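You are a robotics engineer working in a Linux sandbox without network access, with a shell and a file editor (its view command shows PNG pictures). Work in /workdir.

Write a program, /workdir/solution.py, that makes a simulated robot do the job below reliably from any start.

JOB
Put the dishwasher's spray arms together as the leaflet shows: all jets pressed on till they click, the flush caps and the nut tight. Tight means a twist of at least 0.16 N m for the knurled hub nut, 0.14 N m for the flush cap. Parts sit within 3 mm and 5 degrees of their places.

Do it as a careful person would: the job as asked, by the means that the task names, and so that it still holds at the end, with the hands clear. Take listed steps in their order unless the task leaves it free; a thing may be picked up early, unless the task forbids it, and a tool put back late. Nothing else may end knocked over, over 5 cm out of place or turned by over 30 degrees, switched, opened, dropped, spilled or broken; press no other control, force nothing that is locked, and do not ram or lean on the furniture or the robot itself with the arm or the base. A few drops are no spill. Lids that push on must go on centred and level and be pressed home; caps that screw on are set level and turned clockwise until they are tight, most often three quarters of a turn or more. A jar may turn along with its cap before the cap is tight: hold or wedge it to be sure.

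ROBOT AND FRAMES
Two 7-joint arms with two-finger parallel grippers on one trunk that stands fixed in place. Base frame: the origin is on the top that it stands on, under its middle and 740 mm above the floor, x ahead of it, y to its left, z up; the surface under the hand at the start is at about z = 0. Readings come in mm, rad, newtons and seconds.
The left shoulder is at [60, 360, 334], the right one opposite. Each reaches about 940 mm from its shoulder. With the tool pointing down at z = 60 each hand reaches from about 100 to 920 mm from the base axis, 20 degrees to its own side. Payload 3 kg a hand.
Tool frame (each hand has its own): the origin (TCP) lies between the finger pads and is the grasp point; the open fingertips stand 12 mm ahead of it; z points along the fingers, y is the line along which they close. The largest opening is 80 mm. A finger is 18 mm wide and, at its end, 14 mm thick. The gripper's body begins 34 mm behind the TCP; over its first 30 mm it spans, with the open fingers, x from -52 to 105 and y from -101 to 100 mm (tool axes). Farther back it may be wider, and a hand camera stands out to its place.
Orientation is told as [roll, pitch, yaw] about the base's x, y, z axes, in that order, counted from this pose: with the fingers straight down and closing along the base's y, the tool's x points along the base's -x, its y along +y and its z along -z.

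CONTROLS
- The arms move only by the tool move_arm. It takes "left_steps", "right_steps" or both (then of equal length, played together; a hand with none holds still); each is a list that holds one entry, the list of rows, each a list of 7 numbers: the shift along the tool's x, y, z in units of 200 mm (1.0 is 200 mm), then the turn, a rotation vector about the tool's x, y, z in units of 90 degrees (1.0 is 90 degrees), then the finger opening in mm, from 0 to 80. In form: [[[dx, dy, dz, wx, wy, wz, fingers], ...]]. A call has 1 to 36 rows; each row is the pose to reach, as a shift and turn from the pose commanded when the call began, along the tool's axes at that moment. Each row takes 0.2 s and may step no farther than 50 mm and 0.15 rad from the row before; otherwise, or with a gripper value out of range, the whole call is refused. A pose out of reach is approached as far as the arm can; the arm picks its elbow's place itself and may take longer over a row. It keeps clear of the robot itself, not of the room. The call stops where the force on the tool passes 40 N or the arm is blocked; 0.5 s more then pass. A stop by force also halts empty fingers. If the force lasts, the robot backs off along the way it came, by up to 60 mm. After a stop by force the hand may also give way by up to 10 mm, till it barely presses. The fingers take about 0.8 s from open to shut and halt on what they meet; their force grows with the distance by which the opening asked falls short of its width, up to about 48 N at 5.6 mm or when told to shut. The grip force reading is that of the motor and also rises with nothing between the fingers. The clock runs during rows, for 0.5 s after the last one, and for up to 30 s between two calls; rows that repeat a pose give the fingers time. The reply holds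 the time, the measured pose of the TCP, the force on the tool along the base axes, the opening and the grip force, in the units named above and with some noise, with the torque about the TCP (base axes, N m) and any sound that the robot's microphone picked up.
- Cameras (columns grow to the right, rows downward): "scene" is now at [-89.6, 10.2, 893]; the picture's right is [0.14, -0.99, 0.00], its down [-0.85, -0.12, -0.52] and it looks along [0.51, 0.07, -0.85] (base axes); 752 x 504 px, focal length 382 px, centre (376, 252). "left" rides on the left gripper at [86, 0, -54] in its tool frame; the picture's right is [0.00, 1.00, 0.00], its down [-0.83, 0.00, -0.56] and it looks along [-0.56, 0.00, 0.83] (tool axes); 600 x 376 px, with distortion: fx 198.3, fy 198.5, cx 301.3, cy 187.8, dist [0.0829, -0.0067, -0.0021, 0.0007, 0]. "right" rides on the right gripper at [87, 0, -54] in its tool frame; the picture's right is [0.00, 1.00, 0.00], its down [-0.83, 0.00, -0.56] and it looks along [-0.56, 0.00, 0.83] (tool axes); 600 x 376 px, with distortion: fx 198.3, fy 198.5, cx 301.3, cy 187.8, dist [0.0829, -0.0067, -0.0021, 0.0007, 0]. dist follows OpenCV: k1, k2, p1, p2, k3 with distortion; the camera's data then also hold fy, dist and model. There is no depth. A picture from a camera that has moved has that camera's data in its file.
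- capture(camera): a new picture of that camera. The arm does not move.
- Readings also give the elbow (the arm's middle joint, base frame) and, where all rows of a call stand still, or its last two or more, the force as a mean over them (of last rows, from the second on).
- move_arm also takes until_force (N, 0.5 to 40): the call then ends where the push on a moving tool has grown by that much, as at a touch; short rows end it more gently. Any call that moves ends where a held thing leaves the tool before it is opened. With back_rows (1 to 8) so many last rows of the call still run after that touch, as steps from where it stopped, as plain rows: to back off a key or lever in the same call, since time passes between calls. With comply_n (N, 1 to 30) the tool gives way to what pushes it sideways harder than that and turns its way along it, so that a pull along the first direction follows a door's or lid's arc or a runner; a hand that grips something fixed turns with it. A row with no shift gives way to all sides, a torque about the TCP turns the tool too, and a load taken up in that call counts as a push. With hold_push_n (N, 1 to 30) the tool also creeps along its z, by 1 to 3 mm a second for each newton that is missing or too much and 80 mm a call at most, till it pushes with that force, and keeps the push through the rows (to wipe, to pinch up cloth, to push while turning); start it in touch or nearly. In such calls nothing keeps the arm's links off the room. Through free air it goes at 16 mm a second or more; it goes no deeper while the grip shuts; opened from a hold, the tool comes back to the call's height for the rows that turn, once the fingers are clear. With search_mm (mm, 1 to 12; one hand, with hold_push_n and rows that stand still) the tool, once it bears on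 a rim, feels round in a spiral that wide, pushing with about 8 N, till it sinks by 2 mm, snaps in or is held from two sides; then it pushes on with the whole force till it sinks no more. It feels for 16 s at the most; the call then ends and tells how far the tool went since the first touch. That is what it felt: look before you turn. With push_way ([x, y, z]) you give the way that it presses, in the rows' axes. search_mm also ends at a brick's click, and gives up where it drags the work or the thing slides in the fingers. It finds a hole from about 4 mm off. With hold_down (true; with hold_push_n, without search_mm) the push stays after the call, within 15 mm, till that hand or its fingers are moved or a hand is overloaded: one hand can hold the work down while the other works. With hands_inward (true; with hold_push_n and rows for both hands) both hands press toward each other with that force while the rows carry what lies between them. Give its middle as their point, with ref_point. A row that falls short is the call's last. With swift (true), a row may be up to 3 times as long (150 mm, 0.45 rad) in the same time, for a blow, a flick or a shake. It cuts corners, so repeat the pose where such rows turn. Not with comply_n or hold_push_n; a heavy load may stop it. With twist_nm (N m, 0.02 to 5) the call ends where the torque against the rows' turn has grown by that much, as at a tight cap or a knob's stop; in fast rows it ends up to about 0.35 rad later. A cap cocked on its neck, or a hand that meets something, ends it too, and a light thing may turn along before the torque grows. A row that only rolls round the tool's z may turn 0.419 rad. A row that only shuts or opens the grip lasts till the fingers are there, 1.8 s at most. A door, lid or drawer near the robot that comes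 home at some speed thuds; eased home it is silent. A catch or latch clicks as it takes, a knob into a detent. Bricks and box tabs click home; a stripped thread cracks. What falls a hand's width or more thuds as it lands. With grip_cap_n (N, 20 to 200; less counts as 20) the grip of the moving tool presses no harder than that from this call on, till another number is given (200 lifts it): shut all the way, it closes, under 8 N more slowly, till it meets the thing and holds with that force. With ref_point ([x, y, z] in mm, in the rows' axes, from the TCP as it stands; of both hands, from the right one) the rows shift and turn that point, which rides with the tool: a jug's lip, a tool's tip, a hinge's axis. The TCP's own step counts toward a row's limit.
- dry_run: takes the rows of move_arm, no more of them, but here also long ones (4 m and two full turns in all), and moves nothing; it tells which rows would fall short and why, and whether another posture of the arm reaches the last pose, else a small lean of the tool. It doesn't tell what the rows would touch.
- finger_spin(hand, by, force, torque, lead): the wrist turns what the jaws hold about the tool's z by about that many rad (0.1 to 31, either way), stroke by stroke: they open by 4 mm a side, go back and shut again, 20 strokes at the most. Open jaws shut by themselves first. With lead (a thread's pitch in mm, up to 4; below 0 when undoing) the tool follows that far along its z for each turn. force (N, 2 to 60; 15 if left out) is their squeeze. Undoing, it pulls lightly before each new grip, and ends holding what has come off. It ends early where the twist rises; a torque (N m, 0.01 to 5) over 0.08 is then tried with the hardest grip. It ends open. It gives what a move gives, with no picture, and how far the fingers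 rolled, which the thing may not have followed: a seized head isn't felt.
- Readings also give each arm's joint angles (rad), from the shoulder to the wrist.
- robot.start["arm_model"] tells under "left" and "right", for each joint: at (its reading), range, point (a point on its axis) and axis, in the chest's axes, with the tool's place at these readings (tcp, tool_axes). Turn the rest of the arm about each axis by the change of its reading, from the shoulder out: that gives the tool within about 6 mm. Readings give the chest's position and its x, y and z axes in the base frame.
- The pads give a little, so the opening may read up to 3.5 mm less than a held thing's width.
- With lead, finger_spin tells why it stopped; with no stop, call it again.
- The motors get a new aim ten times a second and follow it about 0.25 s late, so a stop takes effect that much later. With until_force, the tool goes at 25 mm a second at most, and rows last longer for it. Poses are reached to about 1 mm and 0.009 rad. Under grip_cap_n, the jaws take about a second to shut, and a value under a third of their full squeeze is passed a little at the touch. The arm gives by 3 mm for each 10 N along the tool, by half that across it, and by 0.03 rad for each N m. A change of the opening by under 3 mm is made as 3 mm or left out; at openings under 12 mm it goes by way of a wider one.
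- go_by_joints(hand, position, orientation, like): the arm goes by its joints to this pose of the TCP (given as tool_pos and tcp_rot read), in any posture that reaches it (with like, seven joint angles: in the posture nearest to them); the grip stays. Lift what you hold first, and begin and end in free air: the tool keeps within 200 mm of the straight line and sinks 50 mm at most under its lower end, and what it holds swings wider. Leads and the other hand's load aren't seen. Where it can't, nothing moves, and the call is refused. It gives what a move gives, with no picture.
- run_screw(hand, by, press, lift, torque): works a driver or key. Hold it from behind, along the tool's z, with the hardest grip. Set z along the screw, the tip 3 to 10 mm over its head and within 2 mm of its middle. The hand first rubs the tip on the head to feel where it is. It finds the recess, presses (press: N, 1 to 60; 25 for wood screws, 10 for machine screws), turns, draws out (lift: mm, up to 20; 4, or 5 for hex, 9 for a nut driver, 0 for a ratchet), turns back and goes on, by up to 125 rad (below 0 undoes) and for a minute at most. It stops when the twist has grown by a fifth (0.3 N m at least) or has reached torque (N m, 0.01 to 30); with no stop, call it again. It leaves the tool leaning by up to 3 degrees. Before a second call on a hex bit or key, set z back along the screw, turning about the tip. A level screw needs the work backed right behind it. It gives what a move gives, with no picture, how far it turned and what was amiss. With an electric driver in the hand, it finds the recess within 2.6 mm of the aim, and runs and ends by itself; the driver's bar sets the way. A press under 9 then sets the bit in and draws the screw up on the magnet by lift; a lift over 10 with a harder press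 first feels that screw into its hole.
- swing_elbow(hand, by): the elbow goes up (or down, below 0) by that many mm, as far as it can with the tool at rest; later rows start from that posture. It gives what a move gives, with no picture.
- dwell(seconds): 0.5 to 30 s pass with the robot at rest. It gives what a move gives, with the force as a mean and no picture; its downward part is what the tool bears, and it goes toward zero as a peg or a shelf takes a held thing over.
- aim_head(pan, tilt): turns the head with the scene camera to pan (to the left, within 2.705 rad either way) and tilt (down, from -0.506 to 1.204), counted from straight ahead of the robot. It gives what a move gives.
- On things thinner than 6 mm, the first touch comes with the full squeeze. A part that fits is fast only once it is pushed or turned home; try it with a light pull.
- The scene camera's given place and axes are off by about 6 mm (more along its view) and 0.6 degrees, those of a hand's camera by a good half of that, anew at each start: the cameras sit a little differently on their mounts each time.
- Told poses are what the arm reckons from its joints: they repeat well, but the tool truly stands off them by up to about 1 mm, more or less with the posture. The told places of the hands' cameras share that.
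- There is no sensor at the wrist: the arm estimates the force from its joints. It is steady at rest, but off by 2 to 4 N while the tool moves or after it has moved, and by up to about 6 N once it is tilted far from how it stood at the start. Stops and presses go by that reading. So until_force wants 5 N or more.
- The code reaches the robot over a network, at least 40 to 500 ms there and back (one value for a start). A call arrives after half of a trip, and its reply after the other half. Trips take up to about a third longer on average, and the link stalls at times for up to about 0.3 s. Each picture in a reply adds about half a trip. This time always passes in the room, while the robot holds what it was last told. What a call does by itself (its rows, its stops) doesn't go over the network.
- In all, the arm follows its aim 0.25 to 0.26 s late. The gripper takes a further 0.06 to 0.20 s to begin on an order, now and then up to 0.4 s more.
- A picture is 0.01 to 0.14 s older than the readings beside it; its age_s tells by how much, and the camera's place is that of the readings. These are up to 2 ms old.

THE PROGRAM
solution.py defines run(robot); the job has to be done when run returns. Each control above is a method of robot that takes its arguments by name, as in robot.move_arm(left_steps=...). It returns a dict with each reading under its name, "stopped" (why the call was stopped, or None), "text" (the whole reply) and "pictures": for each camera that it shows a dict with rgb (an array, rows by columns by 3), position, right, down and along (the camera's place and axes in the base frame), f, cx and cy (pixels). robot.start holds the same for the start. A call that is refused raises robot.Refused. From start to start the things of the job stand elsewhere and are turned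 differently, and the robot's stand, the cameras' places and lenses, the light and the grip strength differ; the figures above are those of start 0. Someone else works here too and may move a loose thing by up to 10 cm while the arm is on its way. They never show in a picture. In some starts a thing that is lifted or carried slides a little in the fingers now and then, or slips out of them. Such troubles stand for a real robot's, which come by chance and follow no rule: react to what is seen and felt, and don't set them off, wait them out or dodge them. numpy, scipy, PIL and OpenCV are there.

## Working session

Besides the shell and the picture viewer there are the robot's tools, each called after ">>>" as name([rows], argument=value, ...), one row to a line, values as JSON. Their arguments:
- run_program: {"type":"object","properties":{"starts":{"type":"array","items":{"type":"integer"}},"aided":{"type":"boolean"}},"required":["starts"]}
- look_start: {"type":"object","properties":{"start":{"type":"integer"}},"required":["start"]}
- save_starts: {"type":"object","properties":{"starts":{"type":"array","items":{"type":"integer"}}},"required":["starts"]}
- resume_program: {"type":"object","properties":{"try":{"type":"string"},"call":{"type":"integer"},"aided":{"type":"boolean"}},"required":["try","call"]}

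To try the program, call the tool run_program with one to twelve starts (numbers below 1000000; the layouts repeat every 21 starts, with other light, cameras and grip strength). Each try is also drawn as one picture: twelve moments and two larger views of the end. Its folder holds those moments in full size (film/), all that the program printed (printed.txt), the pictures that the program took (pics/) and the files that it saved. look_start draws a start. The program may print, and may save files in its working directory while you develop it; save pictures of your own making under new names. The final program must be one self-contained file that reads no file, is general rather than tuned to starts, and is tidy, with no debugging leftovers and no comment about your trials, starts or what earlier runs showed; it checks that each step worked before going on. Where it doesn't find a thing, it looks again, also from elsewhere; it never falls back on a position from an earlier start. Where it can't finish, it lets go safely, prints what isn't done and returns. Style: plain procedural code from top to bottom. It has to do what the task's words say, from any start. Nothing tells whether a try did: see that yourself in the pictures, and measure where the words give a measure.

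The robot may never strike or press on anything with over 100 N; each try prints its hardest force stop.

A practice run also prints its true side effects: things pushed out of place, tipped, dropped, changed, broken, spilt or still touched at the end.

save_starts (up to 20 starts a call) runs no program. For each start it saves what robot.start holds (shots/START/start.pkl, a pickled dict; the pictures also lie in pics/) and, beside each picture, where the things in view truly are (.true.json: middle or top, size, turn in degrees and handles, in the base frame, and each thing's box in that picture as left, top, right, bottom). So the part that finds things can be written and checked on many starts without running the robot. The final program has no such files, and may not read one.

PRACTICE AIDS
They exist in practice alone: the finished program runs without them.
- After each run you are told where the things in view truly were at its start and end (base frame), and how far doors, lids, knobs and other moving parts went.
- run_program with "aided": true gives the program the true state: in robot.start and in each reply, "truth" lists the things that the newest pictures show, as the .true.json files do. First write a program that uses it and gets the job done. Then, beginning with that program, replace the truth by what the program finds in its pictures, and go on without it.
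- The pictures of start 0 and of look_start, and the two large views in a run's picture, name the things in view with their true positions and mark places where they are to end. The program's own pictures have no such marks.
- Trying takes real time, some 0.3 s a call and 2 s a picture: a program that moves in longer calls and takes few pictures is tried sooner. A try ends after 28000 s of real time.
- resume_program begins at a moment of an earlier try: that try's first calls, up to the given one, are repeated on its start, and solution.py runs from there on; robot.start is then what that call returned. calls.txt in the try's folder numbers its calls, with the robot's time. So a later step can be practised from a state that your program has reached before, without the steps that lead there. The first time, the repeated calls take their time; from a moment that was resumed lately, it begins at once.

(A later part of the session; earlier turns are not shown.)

```bash
cd /workdir; grep -v -E "triangulate|look_closer" runs/014_start1/printed.txt | cut -c1-200 | head -150
```

```text
[    0.0 #0] ===== calibrate the right camera (cpu 1)
[    6.2 #5] locate_arm  right -110 -> ({..},{..}) arm=[452.1  34.8] 89.3
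[   26.9 #19] solve_mount (({..},(((-154,27.50,2.80),[ 450.02 -118.14   27.5 ]),((-112,27.50,2.80),[450.76 -76.81  27.5 ]),((-70,27.50,2 -> ([-2.54 -1.15 -2.27  3.9  -4.41  0.86],[451.69  33.26   1.56
[   26.9 #19] solve_mount (({..},(((-154,27.50,2.80),[ 449.48 -120.38   27.5 ]),((-112,27.50,2.80),[450.2  -78.63  27.5 ]),((-70,27.50,2 -> ([ 0.   -0.   -0.    0.    0.03 -0.01],[451.69  33.25   1.56
[   26.9 #19] ===== calibrate the left camera (cpu 3)
[   34.5 #22] locate_arm  left 110 -> ({..},{..}) arm=[451.2  35.1] 89.2
[   55.9 #36] solve_mount (({..},(((-70,27.50,2.80),[450.53 -41.74  27.5 ]),((70,27.50,2.80),[452.57 103.89  27.5 ]),((112,27.50,2.80),[ -> ([-2.65 -0.11  6.83 -0.51 -2.79  1.8 ],[451.97  33.32   1.56
[   55.9 #36] solve_mount (({..},(((-70,27.50,2.80),[450.73 -35.88  27.5 ]),((70,27.50,2.80),[452.37 103.45  27.5 ]),((112,27.50,2.80),[ -> ([ 0.    0.   -0.01 -0.    0.02 -0.02],[451.97  33.32   1.56
[   55.9 #36] ===== press on the blue jet at -154 mm (cpu 5)
[   64.7 #42] clutter {..} [382.05 388.33   7.  ] (10,7) -> 0.033035085 
[   64.7 #42] clutter {..} [382.05 433.33   7.  ] (10,7) -> 0.036556546 
[   68.4 #43] lower  left [382.05 410.83  41.  ] [0. 0. 0.] -> -0.50 p=[381.8 411.5  40.5] F=[-1.2, -0.1, 0.4] Tz=-0.06 w=28.9 gf=0.0
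[   73.8 #48] lower  left [382.05 410.83  20.5 ] [0. 0. 0.] -> -0.10 p=[381.9 410.7  20.4] F=[-0.5, 0.9, 0.5] Tz=-0.02 w=28.9 gf=0.1
[   74.9 #49] fingers  left 0 -> None p=[381.8 410.8  20.4] F=[-0.5, 0.9, 0.6] Tz=-0.01 w=19.9 gf=45.2
[   80.4 #52] HELD blue wash jet true-assumed [ 0.2  0.3 -0.9] tilt 0
[   80.4 #52] locate_arm  left -154 -> ({..},{-154: '[ 448.39 -120.53   27.5 ]', -112: '[448.76 -78.59  27.5 ]', -70: '[449.24 -36.63  27.5 ]', -208: '[ 447.82 -174.55   28.5 ]'}) arm=[449.9  33.4] 89
[   80.4 #52] check_load {..} left -> [-0.25  0.69] 
[   84.5 #53] lower  left [ 448.14 -120.53   46.4 ] [0. 0. 0.] -> 1.00 p=[ 448.7 -120.5   47.4] F=[-1.0, -0.7, 0.2] Tz=-0.01 w=19.9 gf=45.4
[   89.0 #57] lower  left [ 448.14 -120.53   37.4 ] [0. 0. 0.] -> 0.90 p=[ 447.8 -121.    38.3] F=[-1.7, 0.5, 2.3] Tz=0.11 w=19.9 gf=44.7
[   91.9 #60] EVENT {'heard': 'snap'} [448.3, -121.1, 36.2] [-6.1, 5.9, 17.5] 19.9
[   92.8 #61] press  left {'left': '1.00'} -> True p=[ 448.3 -121.1   36.9] F=[-0.8, 0.5, 1.1] Tz=0.07 w=19.9 gf=44.7
[   94.4 #62] fingers  left 27.90 -> None p=[ 448.2 -121.1   36.9] F=[-0.7, 0.8, 0.1] Tz=0.07 w=27.9 gf=0.1
[   96.3 #64] locate_arm  left -154 -> ({..},{-154: '[ 448.06 -120.94   37.  ]', -112: '[448.19 -78.97  27.5 ]', -70: '[448.77 -37.11  27.5 ]', -208: '[ 447.22 -174.81   28.5 ]'}) arm=[449.5  33. ] 89
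[   96.3 #64] ===== press on the blue jet at -112 mm (cpu 6)
[  107.4 #70] clutter {..} [324.41 387.95   7.  ] (10,7) -> 0.038657323 
[  107.4 #70] clutter {..} [324.41 432.95   7.  ] (10,7) -> 0.038200878 
[  111.1 #71] lower  left [324.41 410.45  41.  ] [0. 0. 0.] -> -0.40 p=[324.  410.3  40.6] F=[-2.1, 0.7, 1.5] Tz=0.08 w=27.9 gf=0.1
[  114.8 #74] lower  left [324.41 410.45  20.5 ] [0. 0. 0.] -> 0.30 p=[324.7 410.3  20.8] F=[-0.9, 0.2, 1.0] Tz=-0.08 w=27.9 gf=0.0
[  116.0 #75] fingers  left 0 -> None p=[324.6 410.2  20.8] F=[-1.2, 0.2, 1.3] Tz=-0.11 w=19.9 gf=45.3
[  120.9 #78] HELD blue wash jet true-assumed [-0.6 -0.9  0.6] tilt 0
[  120.9 #78] locate_arm  left -112 -> ({..},{..}) arm=[450.2  33.3] 89.3
[  120.9 #78] check_load {..} left -> [0.7  0.03] 
[  125.4 #79] lower  left [448.96 -78.6   46.8 ] [0. 0. 0.] -> 0.00 p=[448.9 -78.5  46.8] F=[0.3, 0.1, 0.3] Tz=0.08 w=19.9 gf=45.2
[  127.2 #80] lower  left [448.96 -78.6   37.8 ] [0. 0. 0.] -> 1.10 p=[449.1 -79.2  38.9] F=[-1.2, 0.6, 1.0] Tz=-0.19 w=19.9 gf=45.1
[  130.9 #84] EVENT {'heard': 'snap'} [449.5, -79.2, 35.8] [-6.8, 4.7, 17.5] 19.9
[  131.9 #85] press  left {'left': '1.00'} -> True p=[449.3 -79.2  36.6] F=[-0.5, 0.2, -3.4] Tz=0.06 w=19.9 gf=45.5
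[  133.4 #86] fingers  left 27.90 -> None p=[449.6 -79.2  36.6] F=[-0.4, 1.1, 0.7] Tz=0.04 w=27.9 gf=0.0
[  134.6 #88] locate_arm  left -112 -> ({..},{..}) arm=[450.1  32.8] 89.4
[  134.6 #88] ===== press on the blue jet at -70 mm (cpu 7)
[  142.3 #94] clutter {..} [413.57 281.32   7.  ] (10,7) -> 0.062057957 
[  142.3 #94] clutter {..} [413.57 326.32   7.  ] (10,7) -> 0.038731977 
[  145.8 #95] lower  left [413.57 303.82  41.  ] [0. 0. 0.] -> 1.20 p=[413.  304.3  42.2] F=[-0.6, -0.2, 0.6] Tz=-0.15 w=27.9 gf=0.1
[  149.1 #98] lower  left [413.57 303.82  24.2 ] [0. 0. 0.] -> 0.20 p=[413.3 303.2  24.4] F=[-1.8, -0.3, 1.2] Tz=-0.05 w=27.9 gf=0.0
[  150.4 #99] fingers  left 0 -> None p=[413.4 303.1  25. ] F=[-1.7, 0.6, 2.8] Tz=0.02 w=19.4 gf=45.0
[  154.5 #102] HELD blue wash jet true-assumed [0.7 0.4 0.6] tilt 0
[  154.5 #102] locate_arm  left -70 -> ({..},{..}) arm=[450.6  33.1] 89.4
[  154.5 #102] check_load {..} left -> [1.94 0.71] 
[  158.8 #103] lower  left [449.52 -36.84  51.  ] [0. 0. 0.] -> -0.50 p=[449.4 -36.3  50.5] F=[-2.0, 0.7, -0.6] Tz=-0.12 w=19.4 gf=44.9
[  165.6 #109] lower  left [449.52 -36.84  42.  ] [0. 0. 0.] -> -0.20 p=[448.9 -36.7  41.8] F=[-0.9, -0.5, 0.3] Tz=0.01 w=19.4 gf=45.0
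[  167.5 #111] EVENT {'heard': 'snap'} [449.1, -37.1, 39.4] [-5.0, 2.6, 12.4] 19.4
[  168.4 #112] press  left {'left': '1.00'} -> True p=[449.1 -37.2  40.1] F=[-0.3, 0.2, -0.9] Tz=-0.21 w=19.4 gf=45.2
[  170.1 #113] fingers  left 27.40 -> None p=[449.  -37.3  41.8] F=[-0.3, 0.9, 0.4] Tz=-0.13 w=27.4 gf=0.1
[  171.3 #115] locate_arm  left -70 -> ({..},{..}) arm=[450.5  33.1] 89.4
[  171.3 #115] ===== press on the blue jet at 70 mm (cpu 8)
[  180.6 #121] clutter {..} [440.71 385.79   7.  ] (10,7) -> 0.033479124 
[  180.6 #121] clutter {..} [440.71 430.79   7.  ] (10,7) -> 0.029023392 
[  184.2 #122] lower  left [440.71 408.29  41.  ] [0. 0. 0.] -> 0.00 p=[440.1 408.3  41. ] F=[-0.6, -0.2, 0.9] Tz=-0.14 w=27.4 gf=0.0
[  187.7 #125] lower  left [440.71 408.29  20.5 ] [0. 0. 0.] -> -0.30 p=[440.7 408.2  20.2] F=[-1.2, 0.0, 0.6] Tz=-0.03 w=27.4 gf=0.1
[  188.8 #126] fingers  left 0 -> None p=[440.9 408.2  20.5] F=[-0.1, 0.6, 0.8] Tz=-0.1 w=19.9 gf=44.4
[  193.2 #129] HELD blue wash jet true-assumed [0.7 0.3 0. ] tilt 1
[  193.2 #129] locate_arm  left 70 -> ({..},{..}) arm=[451.3  32.9] 89.5
[  193.2 #129] check_load {..} left -> [0.46 0.64] 
[  197.7 #130] lower  left [451.98 103.12  46.5 ] [0. 0. 0.] -> 0.30 p=[452.4 103.2  46.8] F=[-1.4, 0.6, 0.6] Tz=0.0 w=19.9 gf=45.0
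[  203.7 #135] lower  left [451.98 103.12  37.5 ] [0. 0. 0.] -> 0.30 p=[452.2 103.2  37.8] F=[-1.2, 0.1, 2.2] Tz=-0.02 w=19.9 gf=44.6
[  205.6 #137] EVENT {'heard': 'snap'} [452.1, 103.1, 35.6] [-1.5, 1.5, 12.1] 19.9
[  206.6 #138] press  left {'left': '1.00'} -> True p=[452.1 103.1  36.3] F=[0.5, 0.6, -1.8] Tz=-0.05 w=19.9 gf=45.2
[  208.2 #139] fingers  left 27.90 -> None p=[451.9 102.9  37.5] F=[-0.7, 0.2, 0.5] Tz=-0.17 w=27.9 gf=0.0
[  209.3 #141] locate_arm  left 70 -> ({..},{..}) arm=[451.   31.9] 89.5
[  209.3 #141] ===== press on the blue jet at 112 mm (cpu 9)
[  231.8 #161] clutter {..} [548.48 203.22   7.  ] (10,7) -> 0.04707047 
[  231.8 #161] clutter {..} [548.48 248.22   7.  ] (10,7) -> 0.041578773 
[  235.5 #162] lower  left [548.48 225.72  37.  ] [0. 0. 0.] -> 0.10 p=[548.8 225.3  37.1] F=[-0.3, 1.1, 0.8] Tz=0.0 w=27.9 gf=0.1
[  240.9 #167] lower  left [548.48 225.72  16.5 ] [0. 0. 0.] -> 0.10 p=[548.7 225.   16.6] F=[-1.2, 1.0, 0.8] Tz=0.03 w=27.9 gf=0.0
[  242.2 #168] fingers  left 0 -> None p=[548.8 225.2  16.6] F=[-1.2, 0.9, 1.0] Tz=0.03 w=19.8 gf=45.1
[  245.3 #171] HELD blue wash jet true-assumed [0.4 0.1 0.1] tilt 1
[  245.3 #171] locate_arm  left 112 -> ({..},{..}) arm=[451.6  32. ] 89.6
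[  245.3 #171] check_load {..} left -> [1.12 0.25] 
[  249.6 #172] lower  left [452.59 144.17  46.6 ] [0. 0. 0.] -> 0.40 p=[452.6 143.6  47. ] F=[-0.6, 0.5, 0.9] Tz=-0.21 w=19.8 gf=44.5
[  253.6 #175] lower  left [452.59 144.17  37.6 ] [0. 0. 0.] -> 1.00 p=[452.8 144.4  38.6] F=[-1.5, 0.8, 0.5] Tz=0.01 w=19.8 gf=45.0
[  258.3 #180] EVENT {'heard': 'snap'} [452.9, 144.3, 35.6] [-10.3, 1.5, 25.9] 19.8
[  259.2 #181] press  left {'left': '1.00'} -> True p=[452.6 144.3  36.6] F=[-0.8, -0.4, -3.2] Tz=-0.06 w=19.8 gf=45.3
[  261.7 #182] fingers  left 27.80 -> None p=[452.9 144.3  36.2] F=[-1.2, -0.3, 0.9] Tz=-0.04 w=27.7 gf=0.1
[  263.6 #184] locate_arm  left 112 -> ({..},{..}) arm=[451.5  32.6] 89.5
[  263.6 #184] ===== press on the blue jet at 154 mm (cpu 10)
[  268.8 #190] clutter {..} [551.29 133.11   7.  ] (10,7) -> 0.050164547 
[  268.8 #190] clutter {..} [551.29 178.11   7.  ] (10,7) -> 0.041939273 
[  272.5 #191] lower  left [551.29 155.61  37.  ] [0. 0. 0.] -> 1.10 p=[551.5 155.8  38.1] F=[-1.0, 0.2, 0.6] Tz=-0.13 w=27.7 gf=0.0
[  276.9 #195] lower  left [551.29 155.61  16.5 ] [0. 0. 0.] -> -0.50 p=[551.6 155.5  16. ] F=[-1.3, 1.5, -0.5] Tz=-0.22 w=27.7 gf=0.1
[  278.1 #196] fingers  left 0 -> None p=[551.6 155.8  15.9] F=[-1.3, 1.6, -0.2] Tz=-0.2 w=19.8 gf=44.9
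[  280.7 #199] HELD blue wash jet true-assumed [ 0.1 -0.6  0.2] tilt 0
[  280.7 #199] locate_arm  left 154 -> ({..},{70: '[452.74 102.59  37.  ]', 112: '[453.14 144.66  37.  ]', 154: '[453.23 186.74  27.5 ]', 208: '[453.83 240.55  28.5 ]'}) arm=[452.2  32.6] 89.6
[  280.7 #199] check_load {..} left -> [0.3  0.47] 
[  285.1 #200] lower  left [453.54 186.74  45.9 ] [0. 0. 0.] -> 0.20 p=[454.2 187.1  46.1] F=[-1.9, 0.7, 1.0] Tz=-0.08 w=19.8 gf=45.5
[  288.1 #202] lower  left [453.54 186.74  36.9 ] [0. 0. 0.] -> 0.80 p=[453.6 186.3  37.7] F=[-0.3, 0.9, 1.7] Tz=-0.04 w=19.8 gf=44.9
[  291.9 #206] EVENT {'heard': 'snap'} [453.8, 186.3, 35.6] [-3.5, 1.9, 21.2] 19.8
[  292.8 #207] press  left {'left': '1.00'} -> True p=[453.  186.4  36.1] F=[-0.1, 0.3, -1.4] Tz=-0.15 w=19.8 gf=44.4
[  294.0 #208] fingers  left 27.80 -> None p=[453.2 186.6  37. ] F=[-0.3, 0.2, -0.8] Tz=-0.07 w=27.7 gf=0.0
[  295.2 #210] locate_arm  left 154 -> ({..},{70: '[451.88 102.52  37.  ]', 112: '[452.17 144.64  37.  ]', 154: '[452.5  186.75  37.  ]', 208: '[452.66 240.61  28.5 ]'}) arm=[451.5  32.6] 89.7
[  295.2 #210] ===== put on the right flush cap (cpu 11)
[  310.6 #222] lower  right [ 548.98 -356.11   38.  ] [0. 0. 0.] -> -0.41 p=[ 549.  -356.1   37.6] F=[-1.0, -0.3, 1.5] Tz=0.0 w=39.3 gf=0.0
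[  313.2 #224] lower  right [ 548.98 -356.11   19.  ] [0. 0. 0.] -> -0.01 p=[ 549.3 -355.4   19. ] F=[-0.5, -0.4, 1.8] Tz=0.01 w=39.3 gf=0.0
[  314.3 #225] fingers  right 0 -> None p=[ 549.2 -355.3   19.4] F=[0.3, -0.5, 1.5] Tz=-0.02 w=30.8 gf=45.3
[  317.6 #228] HELD flush cap true-assumed [-1.4  1.5  0.6] tilt 0
[  317.6 #228] locate_arm  right -208 -> ({..},{-154: '[ 449.04 -121.36   37.  ]', -112: '[449.3  -79.18  37.  ]', -70: '[449.58 -37.12  37.  ]', -208: '[ 448.29 -175.66   28.5 ]'}) arm=[450.3  32.7] 
[  317.6 #228] check_load {..} right -> [0.74 1.79] 
[  321.9 #229] lower  right [ 448.51 -175.66   46.39] [-0.  0.  0.] -> -0.40 p=[ 448.8 -174.9   46. ] F=[-1.2, -1.4, 1.3] Tz=-0.1 w=30.8 gf=45.2
[  324.8 #231] lower  right [ 448.51 -175.66   39.39] [-0.  0.  0.] -> 0.00 p=[ 447.8 -176.2   39.4] F=[-2.7, -0.1, 4.1] Tz=-0.05 w=30.8 gf=44.8
[  325.9 #232] fingers  right 38.80 -> None p=[ 447.9 -176.2   39.4] F=[-1.4, -0.1, 3.0] Tz=-0.04 w=38.8 gf=0.0
[  327.1 #234] locate_arm  right -208 -> ({..},{-154: '[ 448.25 -120.42   37.  ]', -112: '[448.86 -78.19  37.  ]', -70: '[449.23 -35.99  37.  ]'}) arm=[450.1  33.8] 89.3
[  331.0 #235] lower  right [ 447.66 -174.2    56.  ] [0. 0. 0.] -> -0.11 p=[ 447.7 -173.9   55.9] F=[1.6, -0.2, 0.7] Tz=-0.02 w=17.7 gf=0.1
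[  332.9 #236] lower  right [ 447.66 -174.2    46.  ] [0. 0. 0.] -> 4.99 p=[ 448.5 -174.9   51. ] F=[0.2, -1.2, 4.7] Tz=0.01 w=17.7 gf=0.1
[  332.9 #236] feel_top  right [ 447.66 -174.2    38.  ] 18 -> 0.99 p=[ 448.5 -174.9   51. ] F=[0.2, -1.2, 4.7] Tz=0.01 w=17.7 gf=0.1
[  334.1 #237] ===== tighten the right flush cap (cpu 13)
[  338.1 #240] locate_arm  left 208 -> ({..},{70: '[451.98 103.15  37.  ]', 112: '[452.52 145.33  37.  ]', 154: '[453.   187.37  37.  ]', 208: '[453.23 241.5   28.5 ]'}) arm=[451.4  33.3] 89.5
[  344.7 #242] lower  left [453.34 241.33  50.  ] [-1.58  0.    0.  ] -> 0.20 p=[453.4 241.3  50.2] F=[-0.9, 1.3, 1.2] Tz=-0.09 w=55.9 gf=0.0
[  347.1 #243] lower  left [453.34 241.33  15.  ] [-1.58  0.    0.  ] -> -0.10 p=[453.1 241.6  14.9] F=[-1.2, 1.4, 0.9] Tz=-0.09 w=55.9 gf=0.0
[  352.5 #248] fingers  left 0 -> None p=[452.7 242.   14.9] F=[-1.0, 0.1, -0.2] Tz=-0.01 w=38.2 gf=45.0
[  354.6 #250] locate_arm  right -208 -> ({..},{-154: '[ 447.84 -121.     37.  ]', -112: '[448.37 -78.72  37.  ]', -70: '[448.62 -36.37  37.  ]'}) arm=[449.3  33.3] 89.5
[  359.1 #251] lower  right [ 447.4  -174.69   38.  ] [0. 0. 0.] -> 0.29 p=[ 447.3 -174.6   38.3] F=[-0.2, -0.5, 0.5] Tz=-0.05 w=41.6 gf=0.1
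[  363.8 #254] fingers  right 0 -> None p=[ 447.1 -175.8   37.5] F=[-1.9, -2.5, 0.7] Tz=-0.07 w=30.2 gf=45.1
[  367.6 #256] fingers  right 41.50 -> None p=[ 447.2 -175.1   36.6] F=[-0.2, 0.0, -0.3] Tz=-0.07 w=41.2 gf=0.1
[  372.2 #259] fingers  right 0 -> None p=[ 447.4 -175.5   38. ] F=[-2.6, -3.1, 0.1] Tz=-0.18 w=30.8 gf=45.0
[  376.3 #261] fingers  right 41.50 -> None p=[ 447.7 -174.4   37.4] F=[-1.2, -0.2, 0.6] Tz=-0.16 w=41.6 gf=0.1
[  383.9 #267] fingers  right 0 -> None p=[ 447.  -175.3   37.5] F=[-1.5, -2.5, 0.9] Tz=-0.26 w=29.8 gf=45.9
[  388.8 #269] fingers  right 41.50 -> None p=[ 447.  -174.4   36.6] F=[-1.1, 0.0, 0.2] Tz=-0.13 w=42.0 gf=0.0
[  395.9 #274] fingers  right 0 -> None p=[ 447.2 -175.5   38.3] F=[-1.1, -3.4, 2.2] Tz=-0.05 w=30.6 gf=45.2
[  398.3 #275] EVENT {'stopped': 'stopped in row 8 (right hand): the torque grew by the amount asked; the commanded pose is now the measured one'} [446.8, -174.8, 37.3] [-1.0, 0.6, 0.0] 30.2
[  399.9 #276] fingers  right 41.50 -> None p=[ 446.7 -174.8   37.7] F=[-1.5, -0.4, -0.1] Tz=-0.04 w=41.2 gf=0.1
[  406.3 #281] fingers  right 0 -> None p=[ 447.  -175.7   38. ] F=[-1.9, -0.4, 1.9] Tz=0.05 w=30.2 gf=45.0
[  409.3 #284] twist_tight  right 0.02 -> True p=[ 446.8 -176.3   37.9] F=[-2.3, -4.4, 0.4] Tz=0.54 w=30.6 gf=45.0
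[  410.4 #285] fingers  right 41.50 -> None p=[ 447.6 -174.3   38.8] F=[-0.6, -0.5, 0.3] Tz=-0.09 w=41.4 gf=0.1
[  417.2 #288] lower  right [ 447.4  -174.69   52.  ] [0. 0. 0.] -> -0.11 p=[ 447.  -174.8   51.9] F=[0.9, 2.1, 1.5] Tz=0.03 w=17.5 gf=0.1
[  419.1 #289] lower  right [ 447.4  -174.69   42.  ] [0. 0. 0.] -> 4.99 p=[ 447.8 -175.1   47. ] F=[-2.0, 0.1, 3.5] Tz=-0.02 w=17.5 gf=0.0
[  419.1 #289] feel_top  right [ 447.4  -174.69   34.  ] 18 -> 0.99 p=[ 447.8 -175.1   47. ] F=[-2.0, 0.1, 3.5] Tz=-0.02 w=17.5 gf=0.0
[  421.9 #291] fingers  left 46.20 -> None p=[452.9 242.5  12.8] F=[-1.2, 0.7, -0.5] Tz=-0.08 w=46.2 gf=0.2
[  423.2 #292] ===== put on the left flush cap (cpu 13)
[  435.4 #300] lower  right [ 607.05 -353.91   38.  ] [0. 0. 0.] -> -0.11 p=[ 606.8 -353.9   37.9] F=[-2.9, -0.5, 0.3] Tz=-0.06 w=39.5 gf=0.0
[  438.0 #302] lower  right [ 607.05 -353.91   19.  ] [0. 0. 0.] -> 0.29 p=[ 607.6 -352.8   19.3] F=[-1.3, 1.2, 1.2] Tz=0.01 w=39.5 gf=0.1
[  439.6 #303] fingers  right 0 -> None p=[ 607.6 -352.8   19.2] F=[-0.8, 1.0, 1.3] Tz=0.01 w=30.8 gf=44.8
[  448.1 #306] lower  right [ 338.57 -106.7    25.19] [0. 0. 0.] -> -0.10 p=[ 339.4 -106.8   25.1] F=[0.3, 0.3, 1.4] Tz=0.0 w=30.8 gf=44.4
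[  450.4 #307] lower  right [ 338.57 -106.7    13.69] [0. 0. 0.] -> 1.60 p=[ 338.5 -106.8   15.3] F=[-1.6, -0.4, 0.5] Tz=-0.04 w=30.8 gf=45.1
[  451.5 #308] fingers  right 38.80 -> None p=[ 338.5 -106.8   15.3] F=[-1.9, -0.4, 0.2] Tz=-0.04 w=38.8 gf=0.1
[  466.8 #317] lower  left [ 335.89 -105.6    34.  ] [0. 0. 0.] -> 0.40 p=[ 335.7 -105.    34.4] F=[-1.5, -0.4, 0.4] Tz=-0.12 w=39.1 gf=0.1
[  473.2 #323] lower  left [ 335.89 -105.6    15.  ] [0. 0. 0.] -> 0.50 p=[ 336.4 -106.1   15.5] F=[-1.0, 1.0, 0.9] Tz=-0.14 w=39.1 gf=0.2
[  474.5 #324] fingers  left 0 -> None p=[ 336.3 -106.2   15.5] F=[-1.1, 0.8, 1.5] Tz=-0.2 w=30.8 gf=44.7
[  478.6 #327] HELD flush cap true-assumed [ 0.9 -0.8  0.4] tilt 0
[  478.6 #327] locate_arm  left 208 -> ({..},{70: '[449.68 103.2   37.  ]', 112: '[450.48 145.32  37.  ]', 154: '[451.39 187.42  37.  ]', 208: '[451.95 241.48  28.5 ]'}) arm=[448.6  33.4] 89.0
[  478.6 #327] check_load {..} left -> [0.32 0.26] 
[  482.9 #328] lower  left [452.36 241.48  46.5 ] [-0.  0.  0.] -> 0.60 p=[452.1 240.5  47.1] F=[0.1, 0.7, 1.2] Tz=0.01 w=30.8 gf=44.9
[  486.3 #331] lower  left [452.36 241.48  39.5 ] [-0.  0.  0.] -> 0.10 p=[451.8 241.4  39.6] F=[-1.7, -0.1, 0.7] Tz=-0.09 w=30.8 gf=45.2
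```

```bash
cd /workdir; for s in 0 1 2 3 8 15; do echo "--- $s"; grep -v -E "^\[" runs/014_start$s/printed.txt | cut -c1-150 | uniq -c | head -14; grep EVENT runs/014_start$s/printed.txt | grep -v "'heard': 'snap'}" | cut -c1-250 | head; done; tail -n 30 runs/014_start8/calls.txt | cut -c1-250
```

```text
--- 0
      1 press on the blue jet at 112 mm: something is in the way over the blue jet
      1 press on the blue jet at 112 mm: the left hand did not get to [350. 367. 110.]: out of reach
      3 while clearing the hands: the left hand did not get to [350. 368. 110.]: out of reach
      1 press on the blue jet at 112 mm: the left hand did not get to [350. 368. 110.]: out of reach
      3 while clearing the hands: the left hand did not get to [350. 368. 110.]: out of reach
      1 press on the blue jet at 112 mm: the left hand did not get to [350. 368. 110.]: out of reach
      3 while clearing the hands: the left hand did not get to [350. 368. 110.]: out of reach
      1 press on the blue jet at 112 mm: the left hand did not get to [350. 368. 110.]: out of reach
      3 while clearing the hands: the left hand did not get to [350. 368. 110.]: out of reach
      1 press on the blue jet at 112 mm: the left hand did not get to [350. 368. 110.]: out of reach
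      3 while clearing the hands: the left hand did not get to [350. 368. 110.]: out of reach
      1 press on the blue jet at 112 mm: the left hand did not get to [350. 368. 110.]: out of reach
      3 while clearing the hands: the left hand did not get to [350. 368. 110.]: out of reach
      1 press on the blue jet at 112 mm: the left hand did not get to [350. 368. 110.]: out of reach
[   88.1 #55] EVENT {'text': ".707]\nright_elbow: [-23.0, -520.2, 607.0]\nleft joints allow a turn about the tool's z of: [5.061, -1.92]\nthe left tool went since the first touch: [2.4, 1.1, -4.3]\nchest position: [0.1, -0.1, 334.0]\nchest axes: [[1.
[  144.7 #91] EVENT {'text': "5]\nright_elbow: [-22.9, -519.0, 607.0]\nleft joints allow a turn about the tool's z of: [5.061, -2.094]\nthe left tool went since the first touch: [-2.1, -2.9, -3.9]\nchest position: [0.1, -0.1, 334.0]\nchest axes: [[1.
[  194.4 #119] EVENT {'text': "98]\nright_elbow: [-30.0, -519.9, 604.1]\nleft joints allow a turn about the tool's z of: [5.061, -2.094]\nthe left tool went since the first touch: [2.7, -1.6, -4.1]\nchest position: [0.1, -0.1, 334.0]\nchest axes: [[1
[  242.3 #146] EVENT {'text': "ght_elbow: [-30.0, -519.9, 603.9]\nleft joints allow a turn about the tool's z of: [4.887, -2.443]\nthe left tool went since the first touch: [-0.2, 2.9, 0.0]\nchest position: [0.1, -0.1, 334.0]\nchest axes: [[1.0, 0.0,
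--- 1
      2 tighten the hub nut: the right hand did not get to [447.  34. 110.]: out of reach
      4 tighten the hub nut: the right hand did not get to [447.  35. 110.]: out of reach
      1 tighten the hub nut: the right hand did not get to [447.  34. 110.]: out of reach
      1 tighten the hub nut: the right hand did not get to [446.  35. 110.]: out of reach
      1 Not done: tighten the hub nut; press on the white jet at -72 mm; press on the white jet at 72 mm; press on the red jet at 124 mm; press on the red jet
[  398.3 #275] EVENT {'stopped': 'stopped in row 8 (right hand): the torque grew by the amount asked; the commanded pose is now the measured one'} [446.8, -174.8, 37.3] [-1.0, 0.6, 0.0] 30.2
[  560.3 #375] EVENT {'stopped': 'stopped in row 9 (left hand): the torque grew by the amount asked; the commanded pose is now the measured one'} [451.3, 241.0, 36.4] [-3.6, 0.8, 1.9] 30.0
[  633.9 #426] EVENT {'stopped': 'stopped in row 2 (right hand): it sank and bears again, or is held from two sides; the commanded pose is now the measured one', 'text': ' since the first touch: [-0.8, -0.2, -20.3]\nchest position: [-0.1, -0.0, 333.9
--- 2
      1 press on the blue jet at -112 mm: the blue jet is no longer where it was seen
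      1 tighten the left flush cap: it is stuck 1.5 mm over its seat
      2 tighten the left flush cap: it is stuck 1.6 mm over its seat
      1 tighten the left flush cap: it is stuck 1.5 mm over its seat
      1 tighten the left flush cap: it is stuck 1.8 mm over its seat
      1 tighten the left flush cap: it is stuck 1.5 mm over its seat
      1 tighten the left flush cap: it is stuck 1.6 mm over its seat
      1 put on the hub seal: the grip missed the hub seal
      3 tighten the hub nut: the right hand did not get to [430.  32. 110.]: out of reach
      5 tighten the hub nut: the right hand did not get to [429.  32. 110.]: out of reach
      1 Not done: tighten the hub nut; press on the white jet at -72 mm; press on the white jet at 72 mm; press on the red jet at 124 mm; press on the red jet
[  379.7 #305] EVENT {'stopped': 'stopped in row 9 (right hand): the torque grew by the amount asked; the commanded pose is now the measured one'} [438.6, -179.2, 36.8] [2.0, -1.1, -0.1] 30.0
[  523.3 #403] EVENT {'stopped': 'stopped in row 8 (left hand): the torque grew by the amount asked; the commanded pose is now the measured one'} [432.3, 238.4, 36.7] [-1.3, 2.3, 1.4] 30.8
[  575.9 #444] EVENT {'stopped': 'stopped in row 3 (left hand): the torque grew by the amount asked; the commanded pose is now the measured one'} [431.3, 237.0, 36.8] [-0.6, -0.8, 0.9] 30.0
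[  629.9 #486] EVENT {'stopped': 'stopped in row 2 (left hand): the torque grew by the amount asked; the commanded pose is now the measured one'} [431.7, 238.0, 37.4] [-0.5, 0.5, -0.4] 30.0
[  686.9 #532] EVENT {'stopped': 'stopped in row 2 (left hand): the torque grew by the amount asked; the commanded pose is now the measured one'} [430.8, 237.4, 36.9] [0.1, -0.4, 0.3] 30.0
[  733.7 #566] EVENT {'stopped': 'stopped in row 2 (left hand): the torque grew by the amount asked; the commanded pose is now the measured one'} [428.7, 237.4, 36.9] [1.7, -0.8, 0.1] 30.5
[  790.2 #612] EVENT {'stopped': 'stopped in row 3 (left hand): the torque grew by the amount asked; the commanded pose is now the measured one'} [428.0, 237.9, 36.9] [0.4, -0.7, -1.1] 30.5
[  842.8 #654] EVENT {'stopped': 'stopped in row 2 (left hand): the torque grew by the amount asked; the commanded pose is now the measured one'} [424.5, 237.6, 36.8] [-0.7, 0.2, -0.4] 30.5
[  892.4 #691] EVENT {'stopped': 'stopped in row 2 (left hand): the torque grew by the amount asked; the commanded pose is now the measured one'} [423.0, 237.4, 36.1] [-0.2, -0.7, 1.9] 30.8
[  970.8 #753] EVENT {'stopped': 'stopped in row 2 (right hand): it sank and bears again, or is held from two sides; the commanded pose is now the measured one', 'text': 'nt since the first touch: [0.3, -0.3, -20.9]\nchest position: [0.1, 0.0, 334.1]
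--- 3
      1 put on the hub seal: the grip missed the hub seal
      1 put on the rinse arm: its top is 2.1 mm off the height it should have
      1 put on the rinse arm: its top is 1.9 mm off the height it should have
      2 tighten the hub nut: the right hand did not get to [484. 140. 110.]: out of reach
      3 tighten the hub nut: the right hand did not get to [485. 140. 110.]: out of reach
      3 tighten the hub nut: the right hand did not get to [485. 139. 110.]: out of reach
      1 Not done: tighten the hub nut; press on the white jet at -72 mm; press on the white jet at 72 mm; press on the red jet at 124 mm; press on the red jet
[  343.3 #281] EVENT {'stopped': 'stopped in row 8 (right hand): the torque grew by the amount asked; the commanded pose is now the measured one'} [474.9, -70.0, 38.2] [2.8, 1.4, -0.4] 30.1
[  481.8 #379] EVENT {'stopped': 'stopped in row 8 (left hand): the torque grew by the amount asked; the commanded pose is now the measured one'} [488.8, 345.9, 37.2] [-1.4, 0.6, -0.8] 30.6
[  550.1 #433] EVENT {'stopped': 'stopped in row 2 (right hand): it sank and bears again, or is held from two sides; the commanded pose is now the measured one', 'text': 't since the first touch: [0.8, -0.6, -20.7]\nchest position: [-0.1, -0.0, 334.1
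[  587.8 #461] EVENT {'stopped': 'stopped in row 2 (right hand): it sank and bears again, or is held from two sides; the commanded pose is now the measured one', 'text': 't since the first touch: [-1.6, 0.4, -16.1]\nchest position: [-0.1, -0.0, 334.1
[  669.1 #526] EVENT {'stopped': 'stopped in row 2 (right hand): it sank and bears again, or is held from two sides; the commanded pose is now the measured one', 'text': 't since the first touch: [-1.8, -1.1, -6.8]\nchest position: [-0.1, -0.0, 334.1
--- 8
      8 press on the blue jet at 70 mm: the left hand did not get to [317. 381. 130.]: out of reach
      8 clear the hands: the left hand did not get to [330. 344. 220.]: out of reach
      1 Not done: press on the blue jet at 70 mm; press on the blue jet at 112 mm; press on the blue jet at 154 mm; put on the right flush cap; tighten the ri
--- 15
      2 press on the blue jet at 112 mm: the left hand did not get to [324. 351. 130.]: out of reach
      1 press on the blue jet at 112 mm: the fingers cannot get down beside the blue jet
      5 press on the blue jet at 112 mm: the grip missed the blue jet
      1 Not done: press on the blue jet at 112 mm; press on the blue jet at 154 mm; put on the right flush cap; tighten the right flush cap; put on the left f
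110 160.3 s move_arm
111 162.0 s move_arm
112 163.3 s move_arm
113 164.3 s move_arm
114 165.2 s move_arm
115 166.2 s move_arm
116 167.1 s move_arm
117 168.0 s move_arm
118 168.9 s move_arm
119 169.9 s move_arm
120 170.9 s move_arm
121 172.6 s move_arm
122 173.7 s move_arm
123 173.9 s capture
124 177.6 s move_arm
125 178.6 s move_arm
126 179.5 s move_arm
127 180.4 s move_arm
128 181.4 s move_arm
129 182.3 s move_arm
130 183.2 s move_arm
131 184.2 s move_arm
132 185.1 s move_arm
133 186.1 s move_arm
134 187.0 s move_arm
135 188.2 s move_arm
136 189.1 s move_arm
137 190.0 s move_arm
138 190.9 s move_arm
139 191.8 s move_arm
```

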